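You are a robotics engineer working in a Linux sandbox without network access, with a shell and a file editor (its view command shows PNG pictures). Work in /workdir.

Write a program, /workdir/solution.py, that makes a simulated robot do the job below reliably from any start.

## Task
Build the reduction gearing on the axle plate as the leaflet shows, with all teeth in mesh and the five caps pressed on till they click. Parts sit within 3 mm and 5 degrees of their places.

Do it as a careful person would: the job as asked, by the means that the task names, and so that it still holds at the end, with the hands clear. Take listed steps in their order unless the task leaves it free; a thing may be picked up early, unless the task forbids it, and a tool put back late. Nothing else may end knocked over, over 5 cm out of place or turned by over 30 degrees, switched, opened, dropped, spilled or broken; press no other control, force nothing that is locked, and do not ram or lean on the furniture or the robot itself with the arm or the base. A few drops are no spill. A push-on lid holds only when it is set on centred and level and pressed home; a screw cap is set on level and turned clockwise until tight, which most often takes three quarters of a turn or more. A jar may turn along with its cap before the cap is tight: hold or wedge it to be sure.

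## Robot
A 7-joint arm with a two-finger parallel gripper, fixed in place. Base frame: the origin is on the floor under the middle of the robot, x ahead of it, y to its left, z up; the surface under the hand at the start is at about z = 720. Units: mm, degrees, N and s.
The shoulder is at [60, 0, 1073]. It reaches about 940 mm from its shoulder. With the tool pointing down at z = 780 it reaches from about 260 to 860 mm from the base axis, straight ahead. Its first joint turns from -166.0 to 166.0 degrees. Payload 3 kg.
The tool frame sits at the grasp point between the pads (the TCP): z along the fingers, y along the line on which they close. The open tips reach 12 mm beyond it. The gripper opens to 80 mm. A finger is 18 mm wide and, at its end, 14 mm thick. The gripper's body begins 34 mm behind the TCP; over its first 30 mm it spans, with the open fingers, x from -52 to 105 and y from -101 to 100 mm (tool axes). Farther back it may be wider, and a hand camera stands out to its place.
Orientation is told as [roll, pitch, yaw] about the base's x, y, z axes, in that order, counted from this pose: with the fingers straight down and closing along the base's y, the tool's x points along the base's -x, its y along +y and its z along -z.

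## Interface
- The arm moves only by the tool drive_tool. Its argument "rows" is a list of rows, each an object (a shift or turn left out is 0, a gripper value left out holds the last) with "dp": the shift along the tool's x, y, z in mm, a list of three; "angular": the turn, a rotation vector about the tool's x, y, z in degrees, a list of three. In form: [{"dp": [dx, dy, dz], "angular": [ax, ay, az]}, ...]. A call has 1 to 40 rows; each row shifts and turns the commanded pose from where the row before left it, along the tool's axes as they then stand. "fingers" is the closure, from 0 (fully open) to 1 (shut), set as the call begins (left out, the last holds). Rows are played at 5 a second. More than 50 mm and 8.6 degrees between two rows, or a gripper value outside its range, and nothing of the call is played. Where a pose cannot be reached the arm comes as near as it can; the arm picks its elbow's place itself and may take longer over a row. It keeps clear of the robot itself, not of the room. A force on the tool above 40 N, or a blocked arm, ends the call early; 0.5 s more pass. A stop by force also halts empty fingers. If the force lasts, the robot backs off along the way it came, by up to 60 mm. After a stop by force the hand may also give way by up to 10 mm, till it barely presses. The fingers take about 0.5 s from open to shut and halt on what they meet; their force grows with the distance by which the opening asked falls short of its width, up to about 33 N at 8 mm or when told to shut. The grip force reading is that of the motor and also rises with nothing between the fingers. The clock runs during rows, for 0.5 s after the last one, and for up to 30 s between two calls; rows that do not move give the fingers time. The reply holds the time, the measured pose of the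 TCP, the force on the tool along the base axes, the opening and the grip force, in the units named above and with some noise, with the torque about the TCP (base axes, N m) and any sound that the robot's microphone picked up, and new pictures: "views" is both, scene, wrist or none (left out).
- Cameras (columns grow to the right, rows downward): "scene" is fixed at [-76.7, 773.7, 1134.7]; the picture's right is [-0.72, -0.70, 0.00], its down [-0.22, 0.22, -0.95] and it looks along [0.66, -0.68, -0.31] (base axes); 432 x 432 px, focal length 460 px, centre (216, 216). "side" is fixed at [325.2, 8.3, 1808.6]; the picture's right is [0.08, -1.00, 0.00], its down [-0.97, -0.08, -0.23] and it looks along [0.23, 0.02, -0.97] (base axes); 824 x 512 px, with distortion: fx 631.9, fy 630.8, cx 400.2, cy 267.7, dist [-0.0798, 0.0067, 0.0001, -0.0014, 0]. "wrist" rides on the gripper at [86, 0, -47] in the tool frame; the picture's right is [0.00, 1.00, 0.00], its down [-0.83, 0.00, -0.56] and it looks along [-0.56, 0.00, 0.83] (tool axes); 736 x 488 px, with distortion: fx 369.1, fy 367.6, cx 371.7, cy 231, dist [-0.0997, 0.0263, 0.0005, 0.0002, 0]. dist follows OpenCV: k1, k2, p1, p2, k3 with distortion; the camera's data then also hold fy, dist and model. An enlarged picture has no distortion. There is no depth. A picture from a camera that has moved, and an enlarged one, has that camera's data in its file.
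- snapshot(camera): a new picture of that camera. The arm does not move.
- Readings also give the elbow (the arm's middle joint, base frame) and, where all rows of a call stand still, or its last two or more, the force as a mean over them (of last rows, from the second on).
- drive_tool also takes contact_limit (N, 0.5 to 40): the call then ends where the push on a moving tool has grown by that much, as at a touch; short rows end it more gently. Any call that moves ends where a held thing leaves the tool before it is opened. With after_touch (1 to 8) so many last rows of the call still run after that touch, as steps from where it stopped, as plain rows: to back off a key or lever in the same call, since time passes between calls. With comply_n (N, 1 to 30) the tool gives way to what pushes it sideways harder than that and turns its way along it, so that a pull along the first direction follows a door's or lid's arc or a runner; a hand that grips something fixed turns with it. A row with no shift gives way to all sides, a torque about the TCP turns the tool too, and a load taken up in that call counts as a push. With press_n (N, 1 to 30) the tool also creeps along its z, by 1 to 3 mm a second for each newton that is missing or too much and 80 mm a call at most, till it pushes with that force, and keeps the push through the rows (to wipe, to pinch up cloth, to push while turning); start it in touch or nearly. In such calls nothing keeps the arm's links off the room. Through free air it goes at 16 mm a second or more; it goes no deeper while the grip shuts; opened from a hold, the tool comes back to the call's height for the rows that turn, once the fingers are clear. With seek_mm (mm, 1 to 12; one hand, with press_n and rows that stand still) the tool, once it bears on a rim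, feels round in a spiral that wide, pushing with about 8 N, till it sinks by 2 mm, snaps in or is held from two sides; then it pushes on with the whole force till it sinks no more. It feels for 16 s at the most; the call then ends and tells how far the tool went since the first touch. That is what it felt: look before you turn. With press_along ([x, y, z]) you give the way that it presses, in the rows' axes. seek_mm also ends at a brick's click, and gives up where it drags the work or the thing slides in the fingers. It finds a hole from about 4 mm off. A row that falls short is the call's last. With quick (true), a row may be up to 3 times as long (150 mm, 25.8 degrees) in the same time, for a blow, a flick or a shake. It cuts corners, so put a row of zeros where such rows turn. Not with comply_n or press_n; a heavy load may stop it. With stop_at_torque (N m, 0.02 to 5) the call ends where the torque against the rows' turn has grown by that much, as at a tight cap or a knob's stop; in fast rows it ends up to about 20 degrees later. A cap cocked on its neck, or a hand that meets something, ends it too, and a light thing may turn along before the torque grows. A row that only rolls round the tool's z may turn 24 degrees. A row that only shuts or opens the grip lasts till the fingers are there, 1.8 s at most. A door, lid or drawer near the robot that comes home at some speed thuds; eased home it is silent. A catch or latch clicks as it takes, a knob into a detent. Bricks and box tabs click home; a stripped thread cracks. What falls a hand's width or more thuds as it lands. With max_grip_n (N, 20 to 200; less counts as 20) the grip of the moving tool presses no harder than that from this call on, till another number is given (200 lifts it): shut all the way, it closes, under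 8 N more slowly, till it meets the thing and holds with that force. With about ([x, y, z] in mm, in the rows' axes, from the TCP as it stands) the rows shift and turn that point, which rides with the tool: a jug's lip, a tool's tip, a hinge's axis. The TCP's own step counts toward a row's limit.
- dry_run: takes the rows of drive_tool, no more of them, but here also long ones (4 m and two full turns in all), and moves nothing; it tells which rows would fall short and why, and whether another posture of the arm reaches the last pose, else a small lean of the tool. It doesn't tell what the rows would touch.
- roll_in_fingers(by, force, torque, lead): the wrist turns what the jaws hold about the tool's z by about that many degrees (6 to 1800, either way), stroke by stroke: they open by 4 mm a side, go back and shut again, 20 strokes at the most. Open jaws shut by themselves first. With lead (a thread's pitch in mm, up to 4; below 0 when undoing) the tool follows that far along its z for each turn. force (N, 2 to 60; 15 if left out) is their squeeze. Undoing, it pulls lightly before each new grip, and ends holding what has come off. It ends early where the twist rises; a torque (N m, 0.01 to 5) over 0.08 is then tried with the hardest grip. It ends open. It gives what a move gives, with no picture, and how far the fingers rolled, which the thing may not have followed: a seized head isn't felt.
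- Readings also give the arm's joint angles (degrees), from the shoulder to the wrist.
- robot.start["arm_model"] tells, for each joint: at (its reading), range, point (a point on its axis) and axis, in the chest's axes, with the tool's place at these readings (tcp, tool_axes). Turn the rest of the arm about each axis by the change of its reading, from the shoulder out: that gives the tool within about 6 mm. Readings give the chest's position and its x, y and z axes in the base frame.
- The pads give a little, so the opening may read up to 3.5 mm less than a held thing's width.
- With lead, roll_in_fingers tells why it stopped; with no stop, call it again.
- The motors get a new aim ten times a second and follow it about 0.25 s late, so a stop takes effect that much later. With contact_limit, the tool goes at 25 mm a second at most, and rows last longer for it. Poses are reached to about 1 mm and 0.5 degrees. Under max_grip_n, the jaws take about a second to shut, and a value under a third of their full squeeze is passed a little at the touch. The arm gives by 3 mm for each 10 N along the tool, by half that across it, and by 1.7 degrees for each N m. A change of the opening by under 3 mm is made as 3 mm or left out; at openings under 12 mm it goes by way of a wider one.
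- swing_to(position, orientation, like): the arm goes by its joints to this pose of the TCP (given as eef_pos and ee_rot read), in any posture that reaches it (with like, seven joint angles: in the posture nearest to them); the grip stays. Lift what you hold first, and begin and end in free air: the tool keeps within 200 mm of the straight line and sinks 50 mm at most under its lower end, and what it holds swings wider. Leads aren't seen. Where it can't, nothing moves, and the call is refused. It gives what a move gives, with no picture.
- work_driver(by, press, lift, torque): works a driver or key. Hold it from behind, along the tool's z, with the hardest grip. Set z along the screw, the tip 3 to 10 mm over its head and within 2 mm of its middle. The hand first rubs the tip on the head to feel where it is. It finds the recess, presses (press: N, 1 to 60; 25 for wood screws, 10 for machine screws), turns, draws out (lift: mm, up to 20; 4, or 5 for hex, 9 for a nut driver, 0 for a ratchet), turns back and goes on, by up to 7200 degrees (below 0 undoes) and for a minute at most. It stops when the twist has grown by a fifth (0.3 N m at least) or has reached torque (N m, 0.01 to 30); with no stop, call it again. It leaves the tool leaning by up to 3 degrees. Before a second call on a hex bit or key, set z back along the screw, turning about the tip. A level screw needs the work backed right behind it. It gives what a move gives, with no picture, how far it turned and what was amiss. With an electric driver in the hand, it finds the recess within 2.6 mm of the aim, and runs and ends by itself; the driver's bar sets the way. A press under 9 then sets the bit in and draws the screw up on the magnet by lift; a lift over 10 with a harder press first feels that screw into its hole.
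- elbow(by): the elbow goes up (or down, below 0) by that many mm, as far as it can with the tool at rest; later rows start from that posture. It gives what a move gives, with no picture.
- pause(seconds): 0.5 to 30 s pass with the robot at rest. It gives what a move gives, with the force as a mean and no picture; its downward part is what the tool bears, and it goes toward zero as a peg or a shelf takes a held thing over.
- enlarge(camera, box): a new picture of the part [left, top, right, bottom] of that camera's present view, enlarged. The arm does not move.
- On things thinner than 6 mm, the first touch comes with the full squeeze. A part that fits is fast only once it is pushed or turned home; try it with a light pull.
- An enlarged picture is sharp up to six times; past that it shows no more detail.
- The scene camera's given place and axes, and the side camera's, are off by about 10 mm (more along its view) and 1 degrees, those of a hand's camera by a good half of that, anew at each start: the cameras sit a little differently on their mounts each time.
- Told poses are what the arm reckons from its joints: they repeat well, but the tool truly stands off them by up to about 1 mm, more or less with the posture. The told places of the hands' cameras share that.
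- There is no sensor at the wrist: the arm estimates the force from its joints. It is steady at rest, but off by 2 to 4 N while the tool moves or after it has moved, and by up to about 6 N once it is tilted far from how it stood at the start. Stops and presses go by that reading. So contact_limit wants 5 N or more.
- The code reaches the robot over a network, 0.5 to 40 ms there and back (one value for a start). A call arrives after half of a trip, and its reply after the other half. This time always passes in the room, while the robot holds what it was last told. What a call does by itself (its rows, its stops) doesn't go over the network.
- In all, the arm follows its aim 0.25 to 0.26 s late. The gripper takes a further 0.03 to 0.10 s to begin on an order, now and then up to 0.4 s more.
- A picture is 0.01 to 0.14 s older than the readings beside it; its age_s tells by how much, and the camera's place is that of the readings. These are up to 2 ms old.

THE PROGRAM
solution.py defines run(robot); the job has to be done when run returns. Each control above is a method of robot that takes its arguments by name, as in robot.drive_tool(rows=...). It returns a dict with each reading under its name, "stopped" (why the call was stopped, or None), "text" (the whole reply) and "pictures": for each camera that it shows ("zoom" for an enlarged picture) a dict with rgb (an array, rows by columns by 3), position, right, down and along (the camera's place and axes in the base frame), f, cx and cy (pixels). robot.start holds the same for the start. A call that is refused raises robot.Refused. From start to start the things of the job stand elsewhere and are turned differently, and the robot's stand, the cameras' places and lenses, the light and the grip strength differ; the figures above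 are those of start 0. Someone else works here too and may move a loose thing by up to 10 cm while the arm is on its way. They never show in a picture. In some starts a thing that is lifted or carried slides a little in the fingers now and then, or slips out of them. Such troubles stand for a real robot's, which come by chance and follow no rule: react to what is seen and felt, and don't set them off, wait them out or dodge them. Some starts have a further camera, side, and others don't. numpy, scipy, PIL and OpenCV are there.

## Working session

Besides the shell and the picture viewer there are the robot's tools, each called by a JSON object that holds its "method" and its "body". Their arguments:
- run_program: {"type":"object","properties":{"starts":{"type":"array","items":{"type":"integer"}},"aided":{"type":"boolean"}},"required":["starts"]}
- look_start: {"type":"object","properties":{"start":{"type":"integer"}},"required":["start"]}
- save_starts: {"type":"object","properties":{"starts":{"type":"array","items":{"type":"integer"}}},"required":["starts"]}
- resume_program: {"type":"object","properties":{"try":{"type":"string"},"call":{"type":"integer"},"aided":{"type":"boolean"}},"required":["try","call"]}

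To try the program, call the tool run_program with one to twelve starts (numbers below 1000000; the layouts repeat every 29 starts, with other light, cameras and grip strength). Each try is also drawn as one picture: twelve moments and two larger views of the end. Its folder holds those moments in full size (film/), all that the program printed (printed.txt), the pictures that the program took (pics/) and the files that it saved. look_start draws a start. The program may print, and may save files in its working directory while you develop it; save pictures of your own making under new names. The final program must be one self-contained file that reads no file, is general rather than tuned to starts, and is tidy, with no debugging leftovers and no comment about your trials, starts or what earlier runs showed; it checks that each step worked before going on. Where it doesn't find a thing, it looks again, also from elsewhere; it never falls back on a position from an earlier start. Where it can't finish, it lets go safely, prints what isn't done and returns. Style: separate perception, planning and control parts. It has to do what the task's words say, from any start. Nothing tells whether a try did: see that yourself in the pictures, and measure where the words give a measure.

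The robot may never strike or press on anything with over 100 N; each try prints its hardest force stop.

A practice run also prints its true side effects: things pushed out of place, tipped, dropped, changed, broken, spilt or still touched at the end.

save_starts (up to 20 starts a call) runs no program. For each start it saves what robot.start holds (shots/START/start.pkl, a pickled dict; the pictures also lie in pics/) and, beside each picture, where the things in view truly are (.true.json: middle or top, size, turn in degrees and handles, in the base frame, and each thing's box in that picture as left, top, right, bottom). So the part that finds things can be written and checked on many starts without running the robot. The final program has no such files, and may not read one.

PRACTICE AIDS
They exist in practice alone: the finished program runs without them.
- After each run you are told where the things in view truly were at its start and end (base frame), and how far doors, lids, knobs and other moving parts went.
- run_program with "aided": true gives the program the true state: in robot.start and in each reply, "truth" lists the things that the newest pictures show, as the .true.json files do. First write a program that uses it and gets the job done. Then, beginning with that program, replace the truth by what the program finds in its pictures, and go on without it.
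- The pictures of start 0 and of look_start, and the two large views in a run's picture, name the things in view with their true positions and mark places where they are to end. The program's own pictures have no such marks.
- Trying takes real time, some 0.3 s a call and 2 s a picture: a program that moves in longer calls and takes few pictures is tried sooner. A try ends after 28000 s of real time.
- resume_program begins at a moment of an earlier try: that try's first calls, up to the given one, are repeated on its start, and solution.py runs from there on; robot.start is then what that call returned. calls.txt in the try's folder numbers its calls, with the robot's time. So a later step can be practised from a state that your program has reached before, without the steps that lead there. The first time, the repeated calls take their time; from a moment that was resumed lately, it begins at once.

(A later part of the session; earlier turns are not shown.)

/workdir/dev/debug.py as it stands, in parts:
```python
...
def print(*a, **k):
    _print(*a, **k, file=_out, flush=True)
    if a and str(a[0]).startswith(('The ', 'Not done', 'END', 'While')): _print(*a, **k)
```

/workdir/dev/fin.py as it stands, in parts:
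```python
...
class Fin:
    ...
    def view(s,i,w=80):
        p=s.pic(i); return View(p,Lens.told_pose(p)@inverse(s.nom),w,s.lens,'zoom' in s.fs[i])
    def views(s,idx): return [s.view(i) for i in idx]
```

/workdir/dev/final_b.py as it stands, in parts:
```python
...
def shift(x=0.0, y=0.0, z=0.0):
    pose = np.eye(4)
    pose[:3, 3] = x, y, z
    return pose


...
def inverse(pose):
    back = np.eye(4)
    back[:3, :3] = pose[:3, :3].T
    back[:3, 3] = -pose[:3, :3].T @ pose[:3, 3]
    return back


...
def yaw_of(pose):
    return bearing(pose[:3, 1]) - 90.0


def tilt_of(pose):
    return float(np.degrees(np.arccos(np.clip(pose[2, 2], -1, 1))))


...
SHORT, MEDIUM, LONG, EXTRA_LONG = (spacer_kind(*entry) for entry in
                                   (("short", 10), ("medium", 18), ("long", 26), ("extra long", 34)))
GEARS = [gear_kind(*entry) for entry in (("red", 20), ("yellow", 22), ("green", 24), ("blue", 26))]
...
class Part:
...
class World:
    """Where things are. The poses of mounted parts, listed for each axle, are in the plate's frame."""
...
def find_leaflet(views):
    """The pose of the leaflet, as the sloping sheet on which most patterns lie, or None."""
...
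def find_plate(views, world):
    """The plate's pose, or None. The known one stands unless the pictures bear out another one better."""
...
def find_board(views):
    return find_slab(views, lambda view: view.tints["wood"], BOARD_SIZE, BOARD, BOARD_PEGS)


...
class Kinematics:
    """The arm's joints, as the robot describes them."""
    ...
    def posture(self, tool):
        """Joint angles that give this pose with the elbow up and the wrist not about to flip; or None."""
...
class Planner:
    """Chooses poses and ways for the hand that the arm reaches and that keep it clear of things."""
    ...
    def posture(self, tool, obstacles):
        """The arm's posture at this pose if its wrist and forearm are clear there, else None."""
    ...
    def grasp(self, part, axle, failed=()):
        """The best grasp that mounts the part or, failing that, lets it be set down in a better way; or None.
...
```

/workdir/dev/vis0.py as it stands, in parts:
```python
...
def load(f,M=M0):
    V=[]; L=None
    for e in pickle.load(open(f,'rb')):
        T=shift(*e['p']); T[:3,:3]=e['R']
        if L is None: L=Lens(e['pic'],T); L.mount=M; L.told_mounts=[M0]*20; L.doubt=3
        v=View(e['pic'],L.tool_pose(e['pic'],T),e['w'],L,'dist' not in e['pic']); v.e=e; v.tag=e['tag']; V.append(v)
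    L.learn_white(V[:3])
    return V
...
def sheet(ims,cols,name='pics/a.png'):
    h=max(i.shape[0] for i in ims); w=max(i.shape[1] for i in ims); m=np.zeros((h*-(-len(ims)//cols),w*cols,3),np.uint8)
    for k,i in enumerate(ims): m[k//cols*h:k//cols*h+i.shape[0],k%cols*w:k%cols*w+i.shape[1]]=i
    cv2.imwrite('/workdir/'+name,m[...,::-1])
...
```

View /workdir/runs/043_start1012/film.png

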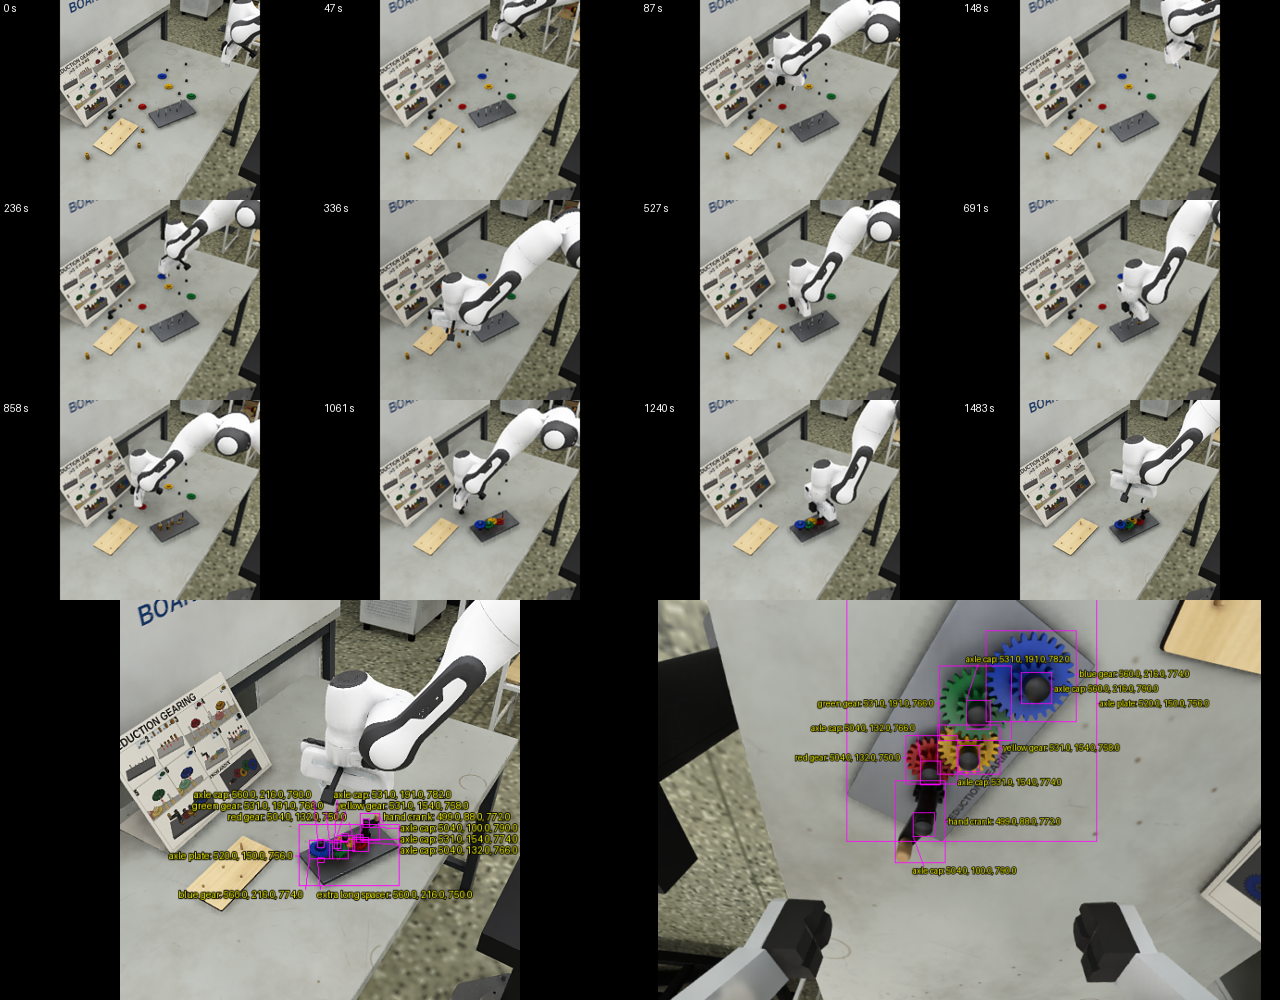

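```bash
cd /workdir && python - <<'E'
import sys,json; sys.path.insert(0,'/workdir/dev')
from fin import *
F=Fin('043_start1011'); print(F.surveys)
for s in F.surveys[1:]:
    for i in range(s-5,s+1):
        v=F.view(i); print(i,os.path.basename(F.fs[i]),v.tool[:3,3].round(),round(yaw_of(v.tool)),round(180-tilt_of(v.tool)))
s=F.surveys[1]
sheet([F.view(i).rgb for i in range(s-4,s)]+[F.view(s+9).rgb,F.view(s+8).rgb],3,400)
V=F.views(range(12)); l=find_leaflet(V); print(l[:3,3],yaw_of(l))
E
```

```text
calibration 8 [ 3.98 -0.91  7.72 -0.27 -0.19 -0.32  2.3  -4.71 -6.3  -0.08 -0.05  0.27] 0.13940040327806302 [ 721.14124408 -135.77236462  720.01902952]
[0, 66]
61 298_zoom.png [576. 346. 768.] 23 0
62 306_zoom.png [697.  72. 796.] -80 0
63 308_zoom.png [697.  72. 796.] -80 0
64 315_zoom.png [697.  72. 800.] -80 0
65 321_zoom.png [825. 338. 770.] 47 16
66 338_wrist.png [ 284.  257. 1030.] 30 20
[898.33411654  72.45017944 720.        ] 2.5
```

View /workdir/pics/a.png

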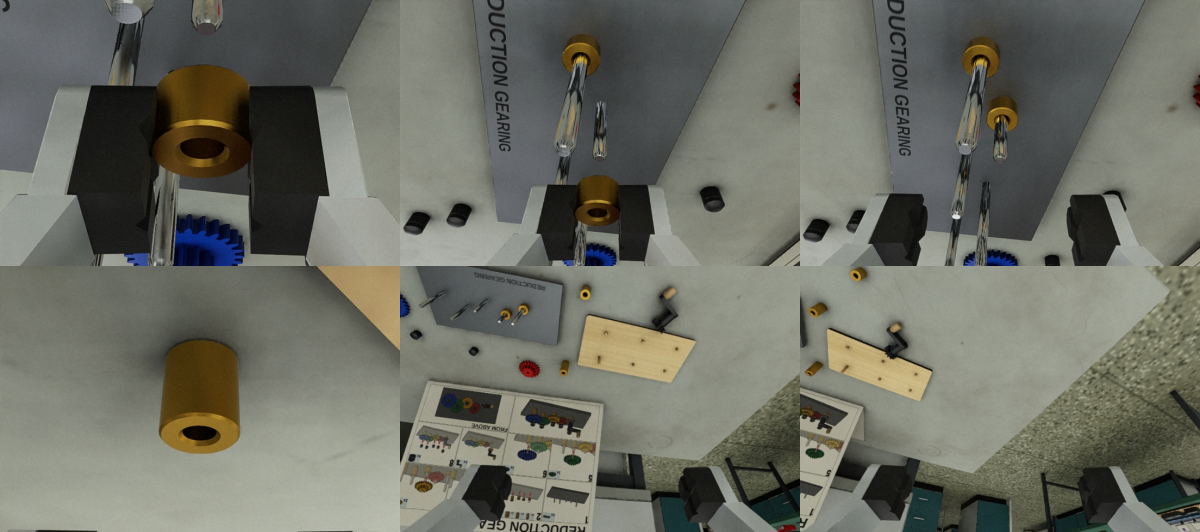

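```bash
cd /workdir && sed -n 320,338p runs/043_start1011/calls.txt; python - <<'E'
import sys,json; sys.path.insert(0,'/workdir/dev')
from fin import *
F=Fin('043_start1011')
V=F.views(range(12)); w=World(); w.leaflet=find_leaflet(V); w.leaflet_doubt=(2,2); w.board=find_board(V); w.plate=find_plate(V,w)
st=pickle.load(open('shots/20/start.pkl','rb'))
P=Planner(Kinematics(st),w,F.lens)
w.loose=[Part(MEDIUM,shift(822,337,720)),Part(LONG,shift(638,196,720)),Part(EXTRA_LONG,shift(790,179,720)),Part(GEARS[0],shift(821,105,720))]
g=P.grasp(w.loose[0],2); tool=w.loose[0].pose@inverse(g.grip); print(tool[:3,3],yaw_of(tool),180-tilt_of(tool),P.kinematics.posture(tool))
for i in range(20,58):
    v=F.view(i); c=v.camera; p=c[:3,3]+c[:3,2]*(730-c[2,3])/c[2,2]
    if np.hypot(p[0]-637,p[1]-330)<40: print(i,p.round())
for i in range(78,90):
    v=F.view(i); c=v.camera; p=c[:3,3]+c[:3,2]*(730-c[2,3])/c[2,2]; print(i,p.round())
E
```

```text
320 510.5 s swing_to
321 510.5 s snapshot
322 511.2 s drive_tool
323 514.2 s drive_tool
324 515.3 s swing_to
325 515.3 s snapshot
326 516.1 s drive_tool
327 517.6 s drive_tool
328 518.8 s swing_to
329 518.8 s snapshot
330 519.6 s drive_tool
331 521.7 s drive_tool
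332 522.8 s swing_to
333 522.8 s snapshot
334 523.6 s drive_tool
335 526.5 s drive_tool
336 527.6 s swing_to
337 527.6 s snapshot
338 528.4 s drive_tool
calibration 8 [ 3.98 -0.91  7.72 -0.27 -0.19 -0.32  2.3  -4.71 -6.3  -0.08 -0.05  0.27] 0.13940040327806302 [ 721.14124408 -135.77236462  720.01902952]
  grasp False False 3.9 34 [ 6.6  0.  14.8] 16 13.5
[823.71746955 338.44112807 736.05277561] 40.0 16.0 [ 23.14138563  80.75575463   0.25020102  40.74837894   6.31802105  43.33949828 -20.83682588]
28 [642. 334. 730.]
29 [639. 324. 730.]
78 [697.  59. 730.]
79 [704.  29. 730.]
80 [669.  46. 730.]
81 [548. 255. 730.]
82 [546. 252. 730.]
83 [696.  57. 730.]
84 [703.  27. 730.]
85 [669.  45. 730.]
86 [526. 235. 730.]
87 [680.  37. 730.]
88 [680.  37. 730.]
89 [681.  40. 730.]
```

```bash
cd /workdir && md5sum solution.py dev/final_b.py && wc solution.py && ls runs | tail -30 && ls src dev
```

```text
8991913f4db53d91f451238da77e8a48  solution.py
8991913f4db53d91f451238da77e8a48  dev/final_b.py
  2341  13210 114912 solution.py
038_start245
038_start246
039_start15
039_start16
039_start17
039_start18
039_start19
039_start20
039_start21
039_start22
039_start23
039_start24
042_start20
042_start25
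042_start26
042_start27
042_start28
042_start44
042_start49
042_start78
043_start1002
043_start1003
043_start1004
043_start1005
043_start1007
043_start1008
043_start1010
043_start1011
043_start1012
043_start1014
dev:
base0.py
cal0.pkl
cal11.pkl
cal12.pkl
cal13.pkl
cal3.pkl
cal6.pkl
cal7.pkl
cal8.pkl
caps.py
debug.py
drop.py
drop2.py
e1.py
e2.py
e3.py
e4.py
e5.py
e6.py
e7.py
e8.py
e9.py
ed.py
feas.py
feas2.py
fin.py
final_a.py
final_b.py
h_cycles.py
h_release.py
hv.py
idt.py
leaf.py
leaf2.py
lean.py
lg.py
mc.py
mem.py
mv.py
one.py
onplate.py
ow.py
plates.py
plates2.py
plates3.py
slim.py
slim2.py
so.py
t1.py
t2.py
t3.py
t4.py
t5.py
t6.py
t7.py
t8.py
th.py
unused.py
vis0.py
w11.pkl
w13.pkl
w3.pkl
w6.pkl
w7.pkl

src:
a_geometry.py
b_models.py
c_vision.py
d_finding.py
e_planning.py
f_control.py
g_job.py
```

```bash
cd /workdir && grep -n "open(\|imwrite\|pickle\|np.save\|truth\|import " solution.py; grep -n -i "start [0-9]\|trial\|earlier run\|debug" solution.py; python -m pyflakes solution.py 2>&1 | head
```

```text
7:from contextlib import suppress
8:from copy import copy
9:from dataclasses import dataclass, field, replace
10:from functools import cached_property
11:from itertools import combinations, product
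13:import cv2
14:import numpy as np
15:from scipy import ndimage
16:from scipy.optimize import least_squares
17:from scipy.spatial import ConvexHull, KDTree
18:from scipy.spatial.transform import Rotation
1376:    def wide_open(self):
742:        def misses(trial):
743:            posed = moved(pose, trial, shape.middle)
813:        def gap(trial):
814:            posed = moved(pose, trial, shape.middle)
1060:    def mismatch(trial):
1061:        return sum(np.square(outline.difference(kind.shape, trial, 0.7)).sum() for outline in outlines)
1068:    return max(spun, key=lambda trial: refine_pose(views, kind.shape, trial, (0.6,), np.divide(spread, 60))[1])
1132:            trials = nearby(at_rest, shape.middle, x=span(18, 2), y=span(18, 2), yaw=span(25, 5))
1133:            yield by_edges(part.kind, best_by_edges(views, shape, trials, 1.2), (2,))
1220:        trials = nearby(pose, pivot, x=span(doubt, step), y=span(doubt, step), yaw=span(doubt / 2, step / 1.5))
1221:        pose, doubt = best_by_edges(views, whole, trials, step * 0.7), step * 1.2
1230:    trials = nearby(part.pose, x=span(3, 0.5), y=span(3, 0.5))
1231:    pose = best_by_edges([view], part.kind.shape, trials, 0.4)
1267:    trials = nearby(pose, z=span(8, 0.5) + 4, yaw=span(6, 1.5) if kind.teeth else (0,))
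1268:    pose = best_by_edges([view], group, trials, 0.35)
python3.13: No module named pyflakes
```

```bash
cd /workdir/runs/043_start1011 && ls && cat printed.txt | head -40 && grep -n -i "stop\|force" calls.txt | head -40; wc -l calls.txt
```

```text
calls.txt
film
film.png
pics
printed.txt
solution.py
The medium spacer for axle 3: the hand was stopped on its way; looking again.
The medium spacer for axle 3: the medium spacer is no longer between the fingers; looking again.
797 calls.txt
```

```bash
cd /workdir && cat src/g_job.py
```

```text
from f_control import *  # BUILD


# ======================================================================================
# The job
# ======================================================================================


class Scout:
    """Takes the camera round and keeps the model of the world up to date."""

    def __init__(self, arm, planner, world):
        self.arm, self.planner, self.world = arm, planner, world
        self.surveys, self.stale = 0, True

    def postures(self, goal):
        """The arm's joint angles now and at this pose."""
        angles = self.planner.kinematics.posture(goal)
        if angles is None:
            raise Setback("a pose is out of reach")
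        return self.arm.angles, angles

    def travel(self, goal):
        """Takes the hand over everything to a pose at travelling height."""
        arm = self.arm
        arm.move(self.planner.drawn_out(arm.aim, arm.held), step=25 if arm.held is None else 12)
        postures = self.postures(goal)
        arm.move(*self.planner.high_route(arm.aim, goal, postures, arm.held), step=40 if arm.held is None else 12)
        arm.swing(goal, postures[1])

    def carry(self, goal):
        """Takes the held part to over a pose: low and slowly, if the way is known and the hand about upright."""
        arm = self.arm
        if self.stale or min(tilt_of(arm.aim), tilt_of(goal)) < 143:
            self.travel(self.planner.above(goal, arm.held))
        else:
            arm.move(*self.planner.low_route(arm.aim, goal, self.postures(goal), arm.held), step=14, rest=1)
            arm.realign()

    def clear_view(self):
        self.arm.move(self.planner.drawn_out(self.arm.aim), step=15)
        self.arm.open_to(FULL_OPENING)

    def look_round(self):
        offset = (0, 7, -7)[self.surveys % 3]
        self.surveys += 1
        views = []
        for pose in self.planner.survey_poses(offset):
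            self.travel(pose)
            views.append(self.arm.snapshot())
        return views

    def map_table(self, views):
        world = self.world
        leaflet, board = find_leaflet(views), find_board(views)
        if leaflet is not None:
            world.leaflet, world.leaflet_doubt = leaflet, (2, 2) if self.arm.lens.calibrated else (25, 130)
        if board is not None:
            world.board = board
        world.plate = find_plate(views, world)
        if world.plate is None:
            raise Setback("the axle plate isn't seen")
        world.blobs = find_blobs(views, world)

    def calibrate(self):
        """Learns where the camera truly sits from the first gear that allows it."""
        gears = [blob for blob in self.world.blobs if blob.tint != "black" and len(blob.points) > 150]
        gears.sort(key=lambda blob: abs(np.hypot(*blob.middle[:2]) - 650) + 300 * (blob.tint == "yellow")
                   + 100 * (self.world.floor(blob.middle, 30) - TABLE_Z))
        for blob in gears[:4]:
            views, point = [], np.r_[blob.middle[:2], TABLE_Z + 7]
            for pose in self.planner.calibration_poses(point):
                self.travel(pose)
                views.append(self.arm.zoom(point, 115))
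            if calibrate(views, Blob(blob.tint, point[None]), self.world):
                return
        raise Setback("no gear shows well enough to calibrate the camera on")

    def survey(self, wanted):
        """Looks over the whole table, then closely at the plate and at lumps till the wanted kinds are found."""
        arm, world = self.arm, self.world
        self.clear_view()
        views = self.look_round()
        if not arm.lens.calibrated:
            arm.lens.learn_white(views[4:])
            self.map_table(views)
            self.calibrate()
            world.plate = None
        self.map_table(views)
        close_views = self.inspect_plate()
        world.blobs = find_blobs(views, world)
        world.loose = [part for part in world.loose if borne_out(part, world.blobs)]
        world.blobs = unexplained(world.blobs, world.loose)
        self.inspect_blobs(wanted, 0.8)
        if self.missing(wanted):
            self.search_plate(wanted, close_views)
            world.blobs = find_blobs(views, world, world.loose)
            self.inspect_blobs(wanted, 0.8)
            self.inspect_blobs(wanted, np.inf)
        world.blobs = []
        self.inspect_plate()
        self.stale = False

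    def missing(self, wanted):
        return [kind for kind in KINDS if wanted.count(kind) > sum(part.kind is kind for part in self.world.loose)]

    def inspect_blobs(self, wanted, misfit):
        """Inspects the lumps that have the colour and, within the misfit, the size of a missing part."""
        for blob in sorted(self.world.blobs, key=lambda blob: -len(blob.points)):
            size = len(blob.points)
            kinds = [kind for kind in self.missing(wanted) if kind.tint == blob.tint and size > 150 * bool(kind.teeth)]
            if blob in self.world.blobs and any(abs(np.log(size / kind.lump)) < misfit for kind in kinds):
                self.inspect(blob, kinds)

    def look_at(self, thing, earlier, height):
        pose = self.planner.next_look(thing, earlier)
        if pose is None:
            return []
        self.travel(pose)
        return [self.arm.zoom(thing.middle, height)]

    def inspect(self, blob, kinds):
        """Looks at a lump from several sides, and puts the part that it is into the world."""
        world, views, part, score = self.world, [], None, 0.0
        height = 100 if any(kind.teeth for kind in kinds) else 75
        for enough in (np.inf, 1.35, FAIR_FIT):
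            views += self.look_at(blob, views, height)
            if len(views) > 1:
                part, score = identify(views, blob, kinds, world)
            if score > enough:
                break
        print("inspect", blob.tint, len(blob.points), blob.middle.round(), len(views), part and (part.kind.name, part.middle.round(1), round(part.pose[2, 3], 1), round(tilt_of(part.pose))), round(score, 2))  # DEBUG
        known = world.loose + world.mounted()
        if score > FAIR_FIT and all(np.linalg.norm(part.middle - other.middle) > 6 for other in known):
            part.pose = resting(part, world)
            world.loose.append(part)
            world.blobs = unexplained(world.blobs, [part])
        world.blobs = [other for other in world.blobs if other is not blob]

    def look_at_plate(self, earlier=()):
        views, axles = list(earlier), Blob("steel", apply(self.world.plate, AXLES.surface))
        for _ in range(3):
            views += self.look_at(axles, views, 170)
        return views

    def search_plate(self, wanted, views):
        """Seeks the small parts that are missing on the plate, among what is mounted there."""
        def lost():
            return [kind for kind in self.missing(wanted) if not kind.teeth]

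        self.world.blobs = []
        if lost() and self.surveys > 1:
            views = self.look_at_plate(views)
            for tint in sorted({kind.tint for kind in lost()}):
                for spot in spots_on_plate(views, tint, self.world):
                    kinds = [kind for kind in lost() if kind.tint == tint]
                    if kinds:
                        self.inspect(spot, kinds)

    def inspect_plate(self):
        """Measures where the plate is from three sides; gives the views."""
        world, views = self.world, self.look_at_plate()
        pose, support = track_plate(views, world, 2, 8.0)
        print("plate", pose[:3, 3].round(1), round(yaw_of(pose), 2), round(support, 2))  # DEBUG
        if support < 0.3:
            raise Setback("the axle plate doesn't show clearly")
        world.plate = pose
        return views


class Builder:
    """Does the leaflet's steps one by one, and checks each."""

    ATTEMPTS = 18
    AIM_OFFSETS = np.array([(0, 0), (1.2, 0), (-1.2, 0), (0, 1.2), (0, -1.2), (2.3, 0), (-2.3, 0),
                            *product((1.3, -1.3), repeat=2)])

    def __init__(self, robot):
        self.arm, self.world = Arm(robot), World()
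        self.planner = Planner(Kinematics(robot.start), self.world, self.arm.lens)
        self.scout = Scout(self.arm, self.planner, self.world)
        self.steps = list(STEPS)
        self.failures = []

    def build(self):
        while self.steps and self.persist(self.attempt, *self.steps[0]):
            self.steps.pop(0)
        if (CRANK, 0) not in self.steps and not self.persist(self.check_crank, CRANK, 0):
            print("Not done: turning the crank as in the leaflet.")
        self.withdraw()
        for kind, axle in self.steps:
            print(f"Not done: the {kind.name} on axle {axle + 1}.")

    def persist(self, action, kind, axle):
        """Repeats an action, with a new look after each setback, till it reports success; tells whether it did."""
        self.failures = []
        for _ in range(self.ATTEMPTS):
            print("STEP", kind.name, axle)  # DEBUG
            try:
                if action(kind, axle):
                    return True
            except (Setback, self.arm.robot.Refused, ValueError, cv2.error) as setback:
                isinstance(setback, Setback) or print(traceback.format_exc())  # DEBUG
                print(f"The {kind.name} for axle {axle + 1}: {setback}; looking again.")
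                self.scout.stale = True
        return False

    def attempt(self, kind, axle):
        """Mounts a part of this kind, or brings one into a better place; tells whether it is mounted."""
        world = self.world
        if self.arm.held is not None:
            self.set_down()
        if self.scout.stale or not any(part.kind is kind for part in world.loose):
            self.scout.survey([step[0] for step in self.steps])
        seat = world.plate @ world.seat(kind, axle)
        parts = sorted((part for part in world.loose if part.kind is kind),
                       key=lambda part: np.linalg.norm(place_of(part.pose) - place_of(seat)))
        if not parts:
            raise Setback("none is seen")
        if flat_distance(place_of(parts[0].pose), place_of(seat)) < 2 and abs(parts[0].pose[2, 3] - seat[2, 3]) < 3.5:
            world.loose.remove(parts[0])
            self.complete(kind, axle, inverse(world.plate) @ parts[0].pose)
            return True
        parts = [part for part in parts if world.on_plate(part)] or parts
        return self.fetch(sorted(parts, key=lambda part: np.hypot(*part.middle[:2])), axle)

    def fetch(self, parts, axle):
        """Mounts the first of the parts that allows it, or else makes one easier to get; tells which it did."""
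        for part in parts + self.planner.neighbours(parts):
            grasp = self.planner.grasp(part, axle if part in parts else None, self.failed_on(part))
            if grasp is not None:
                self.pick(part, grasp)
                if grasp.direct:
                    self.mount(axle)
                else:
                    self.set_down()
                return grasp.direct
            if self.world.on_plate(part) and self.push(part):
                return False
        if not any(self.push(part) for part in parts):
            raise Setback("the hand can't get at it")
        return False

    def failed_on(self, part):
        """The poses of the hand that have failed on this part where it lies."""
        return [tool for place, tool in self.failures if np.linalg.norm(place - part.middle) < 4]

    def approach(self, part, pose, opening):
        self.failures.append((part.middle, pose))
        self.scout.travel(self.planner.above(pose))
        self.arm.open_to(opening)
        if not self.arm.feel_towards(pose, step=5):
            raise Setback("something is in the way above it")

    def push(self, part):
        """Pushes the part out of a tight place with one finger; tells whether there was a way to."""
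        arm, ends = self.arm, self.planner.push(part, self.failed_on(part))
        if ends is None:
            return False
        start, end = ends
        print("  push", part.middle.round(), (place_of(end) - place_of(start)).round(), round(180 - tilt_of(start)))  # DEBUG
        self.world.loose.remove(part)
        self.scout.stale = True
        self.approach(part, start @ shift(z=-APPROACH), FULL_OPENING)
        if arm.feel_towards(start):
            arm.feel_towards(end)
            print("   at", (place_of(arm.tool) - place_of(end)).round(1))  # DEBUG
            arm.move(start, step=4)
        arm.move(start @ shift(z=-APPROACH), step=8)
        return True

    def pick(self, part, grasp):
        """Takes hold of the part after a last look at it."""
        arm, world = self.arm, self.world
        tool, found_again = part.pose @ inverse(grasp.grip), bool(self.failed_on(part))
        out = way_out(tool, grasp.slanted) * APPROACH
        world.loose.remove(part)
        self.approach(part, shift(*out) @ tool, grasp.opening)
        seen, score = track_loose(arm.zoom(part.middle, 2 * part.kind.shape.radius + 30), part, world)
        print("  pregrasp", (seen.middle - part.middle).round(2), round(wrap(yaw_of(seen.pose) - yaw_of(part.pose)), 1), round(score, 2))  # DEBUG
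        if score > 0.8:
            part = seen
        elif not (found_again or grasp.slanted):
            raise Setback("it doesn't show where it was")
        tool = part.pose @ inverse(grasp.grip)
        arm.move(shift(*out * 0.8) @ tool)
        try:
            self.close_on(part, grasp, tool)
        finally:
            if grasp.slanted:
                arm.move(shift(*out) @ tool, step=6)
        self.failures.pop()

    def close_on(self, part, grasp, tool):
        arm = self.arm
        arm.feel_towards(tool, step=4 if grasp.direct else 2.5)
        if np.linalg.norm(place_of(arm.tool) - place_of(tool)) > 2.5:
            raise Setback("the fingers don't get round it")
        grip = inverse(arm.tool) @ part.pose
        arm.shut()
        print("  grip", arm.opening, (place_of(grip) - place_of(grasp.grip)).round(2))  # DEBUG
        if not -3.5 < arm.opening - grasp.waist.width < 1.5:
            arm.open_to(grasp.opening)
            raise Setback("the fingers didn't close on it")
        arm.held = replace(grasp, grip=shift(*(place_of(grip) - place_of(grasp.grip)) * (1, 0, 1)) @ grasp.grip)

    def set_down(self):
        """Puts the held part on a free spot of the table and looks how it stands there."""
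        arm, grasp = self.arm, self.arm.held
        origin = place_of(arm.tool)
        for _ in range(3):
            tool, planned = self.planner.setting_down(grasp, origin), grasp.points
            if tool is None:
                raise Setback("there is no free spot to set it down")
            print("  set down", place_of(tool).round(), np.round(best_release(grasp), 1), round(tilt_of(tool @ grasp.grip)), (apply(tool, grasp.points)[:, 2].min() - 720).round(1))  # DEBUG
            self.scout.carry(tool)
            if not self.check_grip() or np.abs(grasp.points - planned).max() < 2.5:
                break
        if arm.feel_towards(raised(tool, 4), step=4):
            arm.feel_towards(tool, step=1)
        print("   at", (place_of(arm.tool) - place_of(tool)).round(1))  # DEBUG
        blob = Blob(grasp.kind.tint, apply(arm.tool, grasp.points))
        arm.open_to(grasp.waist.width + 6)
        arm.open_to(grasp.wide_open)
        arm.move(self.planner.backed_off(arm.aim, grasp), step=8)
        arm.move(self.planner.above(arm.aim), step=15)
        arm.open_to(FULL_OPENING)
        self.scout.inspect(blob, [grasp.kind])

    def check_grip(self):
        """Measures how the held part sits in the fingers now; tells whether that shows clearly."""
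        arm, held = self.arm, self.arm.held
        view = arm.zoom(apply(arm.tool @ held.grip, held.kind.shape.middle), 2 * held.kind.shape.radius + 20)
        grip, support = track_held(view, held.kind, held.grip, self.world)
        print("  held", (place_of(grip) - place_of(held.grip)).round(2), Rotation.from_matrix(grip[:3, :3] @ held.grip[:3, :3].T).as_rotvec(degrees=True).round(1), round(support, 2), arm.opening)  # DEBUG
        if support > 0.5:
            held.grip = grip
        return support > 0.5

    def check_upright_grip(self):
        held = self.arm.held
        if not self.check_grip() or tilt_of(held.grip) < 176 or pad_contact(held.waist, held.grip) < 0.5:
            raise Setback("it has shifted in the fingers")

    def check_plate(self, axle):
        """Measures where the plate is from the hand's present place over this axle; gives the view."""
        arm, world = self.arm, self.world
        view = arm.zoom(apply(world.plate, AXLE_TIPS[axle] - UP * 18), 115)
        screens = [] if arm.held is None else [(arm.held.kind.shape, arm.tool @ arm.held.grip)]
        pose, support = track_plate([view], world, axle, 2.0, screens)
        print("  plate", (apply(pose, AXLE_TIPS[axle]) - apply(world.plate, AXLE_TIPS[axle])).round(2), round(pose[2, 3], 1), round(yaw_of(pose), 2), round(support, 2))  # DEBUG
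        if support < 0.3:
            raise Setback("the plate is no longer where it was")
        world.plate = pose
        return view

    def mount(self, axle):
        arm, world, grasp = self.arm, self.world, self.arm.held
        home = self.planner.mounting(grasp, axle)
        if home is None:
            raise Setback("the hand has no room at the axle")
        self.thread(axle, home)
        if grasp.kind.teeth:
            arm.move(raised(arm.aim, 1.2))  # takes the load off, or the opening fingers would spring down
        if grasp.kind is CRANK:
            self.point_crank(axle)
        released = inverse(world.plate) @ arm.tool @ grasp.grip
        arm.open_to(grasp.waist.width + 9)
        arm.move(raised(arm.aim, world.plate[2, 3] + AXLE_TIPS[axle, 2] + 32 - arm.aim[2, 3]), step=15)
        arm.open_to(50)
        home = world.seat(grasp.kind, axle) @ turn(z=yaw_of(released))
        pose, support = track_seated(self.check_plate(axle), grasp.kind, home, world)
        print("  seated", (place_of(pose) - place_of(home)).round(2), round(wrap(yaw_of(pose) - yaw_of(home)), 1), round(support, 2))  # DEBUG
        if support < 0.3 or abs(pose[2, 3] - home[2, 3]) > 3.5:
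            raise Setback("it doesn't show on its seat")
        self.complete(grasp.kind, axle, pose)

    def complete(self, kind, axle, pose):
        """Presses a cap home, and enters the part as mounted."""
        if kind is CAP:
            self.press_cap(axle)
        self.world.stacks[axle].append(Part(kind, self.world.seat(kind, axle) @ turn(z=yaw_of(pose))))

    def thread(self, axle, home):
        """Brings the held part down its axle to its home, aiming anew where it catches on the tip or on teeth."""
        arm, world, held = self.arm, self.world, self.arm.held
        tip = AXLE_TIPS[axle, 2] - home[2, 3]

        def tool_at(height):
            return world.plate @ shift(*aside, height) @ home @ turn(z=spin) @ inverse(held.grip)

        def height_now():
            return (inverse(world.plate) @ arm.tool @ held.grip)[2, 3] - home[2, 3]

        asides = iter(self.AIM_OFFSETS @ (home @ inverse(held.grip))[:2, :2].T)
        spins = iter(np.array([0, 1, -1, 2, -2, 3, -3, 4, 0]) * 45 / max(held.kind.teeth, 1))
        aside, spin, height = next(asides), next(spins), np.inf
        self.scout.carry(tool_at(tip + 14))
        while aside is not None and spin is not None:
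            if height > tip - 3:
                arm.feel_towards(tool_at(tip + 14), step=5)
                self.check_upright_grip()
                self.check_plate(axle)
                arm.move(tool_at(tip + 10), step=10)
                arm.realign()
                arm.move(tool_at(tip + 6))
            else:
                arm.move(raised(arm.aim, 2.0), tool_at(height + 2.0), step=2)
            lowest = self.planner.lowest_on_axle(tool_at(-1.0), held, axle)
            enough = max(4.0, lowest[2, 3] - tool_at(0)[2, 3] + 2.0)
            arm.feel_towards(lowest, step=2.5)
            print("  down", (place_of(arm.tool) - place_of(lowest)).round(1), round(height_now(), 1), round(enough, 1), arm.force, arm.opening)  # DEBUG
            if height_now() > enough:
                self.check_upright_grip()
            height = height_now()
            if height <= enough:
                return
            if height > tip - 3 or not held.kind.teeth:
                aside, height = next(asides, None), np.inf
            else:
                spin = next(spins, None)
        raise Setback("it doesn't go down its axle")

    def point_crank(self, axle):
        """Turns the crank, and the gears with it, till it points away from them as in the leaflet."""
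        arm, world = self.arm, self.world
        hub = apply(world.plate, AXLE_TIPS[axle])
        for _ in range(3):
            self.check_grip()
            angle = wrap(yaw_of(world.plate) - yaw_of(arm.tool @ arm.held.grip))
            print("  crank", round(angle, 1))  # DEBUG
            if abs(angle) < 0.7:
                break
            arm.move(shift(*hub) @ turn(z=angle) @ shift(*-hub) @ arm.aim, step=2)

    def press_cap(self, axle):
        """Presses on the cap with shut fingers till it has clicked and sunk home."""
        arm, world = self.arm, self.world
        fingertips = Grasp(CAP, Waist(0, 0, 0), shift(z=PAD_TIP + CAP.height) @ TOOL_DOWN, 0)
        tip = apply(world.plate, AXLE_TIPS[axle])
        if flat_distance(place_of(arm.tool), tip) > 5:
            home = self.planner.mounting(fingertips, axle)
            if home is None:
                raise Setback("the hand has no room to press it")
            self.scout.travel(self.planner.above(world.plate @ home @ inverse(fingertips.grip)))
        arm.shut()
        pressed = shift(*tip + UP * (CAP.height - CAP_DEPTH + PAD_TIP)) @ attitude(yaw_of(arm.aim))
        arm.feel_towards(raised(pressed, 6), step=4)
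        idle = arm.force.copy()
        arm.feel_towards(raised(pressed, -1))
        touch, clicks = arm.tool[2, 3], self.clicks()
        while arm.force[2] - idle[2] < 32 and touch - arm.aim[2, 3] < 20:
            unstopped = arm.follow([shift(*(arm.force - idle)[:2] * 0.1, -1.2) @ arm.aim], rest=1)
            if not unstopped or self.clicks() > clicks and touch - arm.tool[2, 3] > 0.85:
                break
        print("  press", round(touch - pressed[2, 3], 1), round(arm.tool[2, 3] - pressed[2, 3], 1), arm.force, self.clicks() - clicks, self.clicks())  # DEBUG
        arm.move(raised(pressed, 0), raised(pressed, 15), step=6)
        if not self.clicks():
            raise Setback("it didn't click")
        arm.sounds.clear()

    def clicks(self):
        return sum("snap" in sound or "click" in sound for sound in self.arm.sounds)

    def check_crank(self, kind, axle):
        """Tells whether the mounted crank still points as in the leaflet, and turns it back if it doesn't."""
        arm, world = self.arm, self.world
        self.scout.clear_view()
        crank = next(part for part in world.stacks[axle] if part.kind is kind)
        crank.pose = track_spin(self.scout.inspect_plate(), crank, world)
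        angle, home = wrap(yaw_of(crank.pose)), world.plate @ shift(*place_of(crank.pose))
        print("  crank check", round(angle, 1))  # DEBUG
        if abs(angle) < 2:
            return True
        tool = self.planner.crank_hold(world.plate @ crank.pose)
        if tool is None:
            raise Setback("the hand can't get at it")
        self.approach(crank, tool, 36)
        arm.shut()
        arm.follow([home @ turn(z=-angle) @ inverse(home) @ tool], step=2)
        arm.open_to(36)
        return False

    def withdraw(self):
        """Lets go safely and takes the hand clear."""
        arm = self.arm
        if arm.held is not None:
            with suppress(Setback):
                self.set_down()
        if arm.held is not None:
            with suppress(Setback):
                arm.feel_towards(raised(arm.aim, TABLE_Z - arm.aim[2, 3]))
                arm.open_to(arm.held.opening)
        arm.follow([raised(self.planner.above(arm.aim), 60)], step=25)
        arm.open_to(FULL_OPENING)


def run(robot):
    Builder(robot).build()
```

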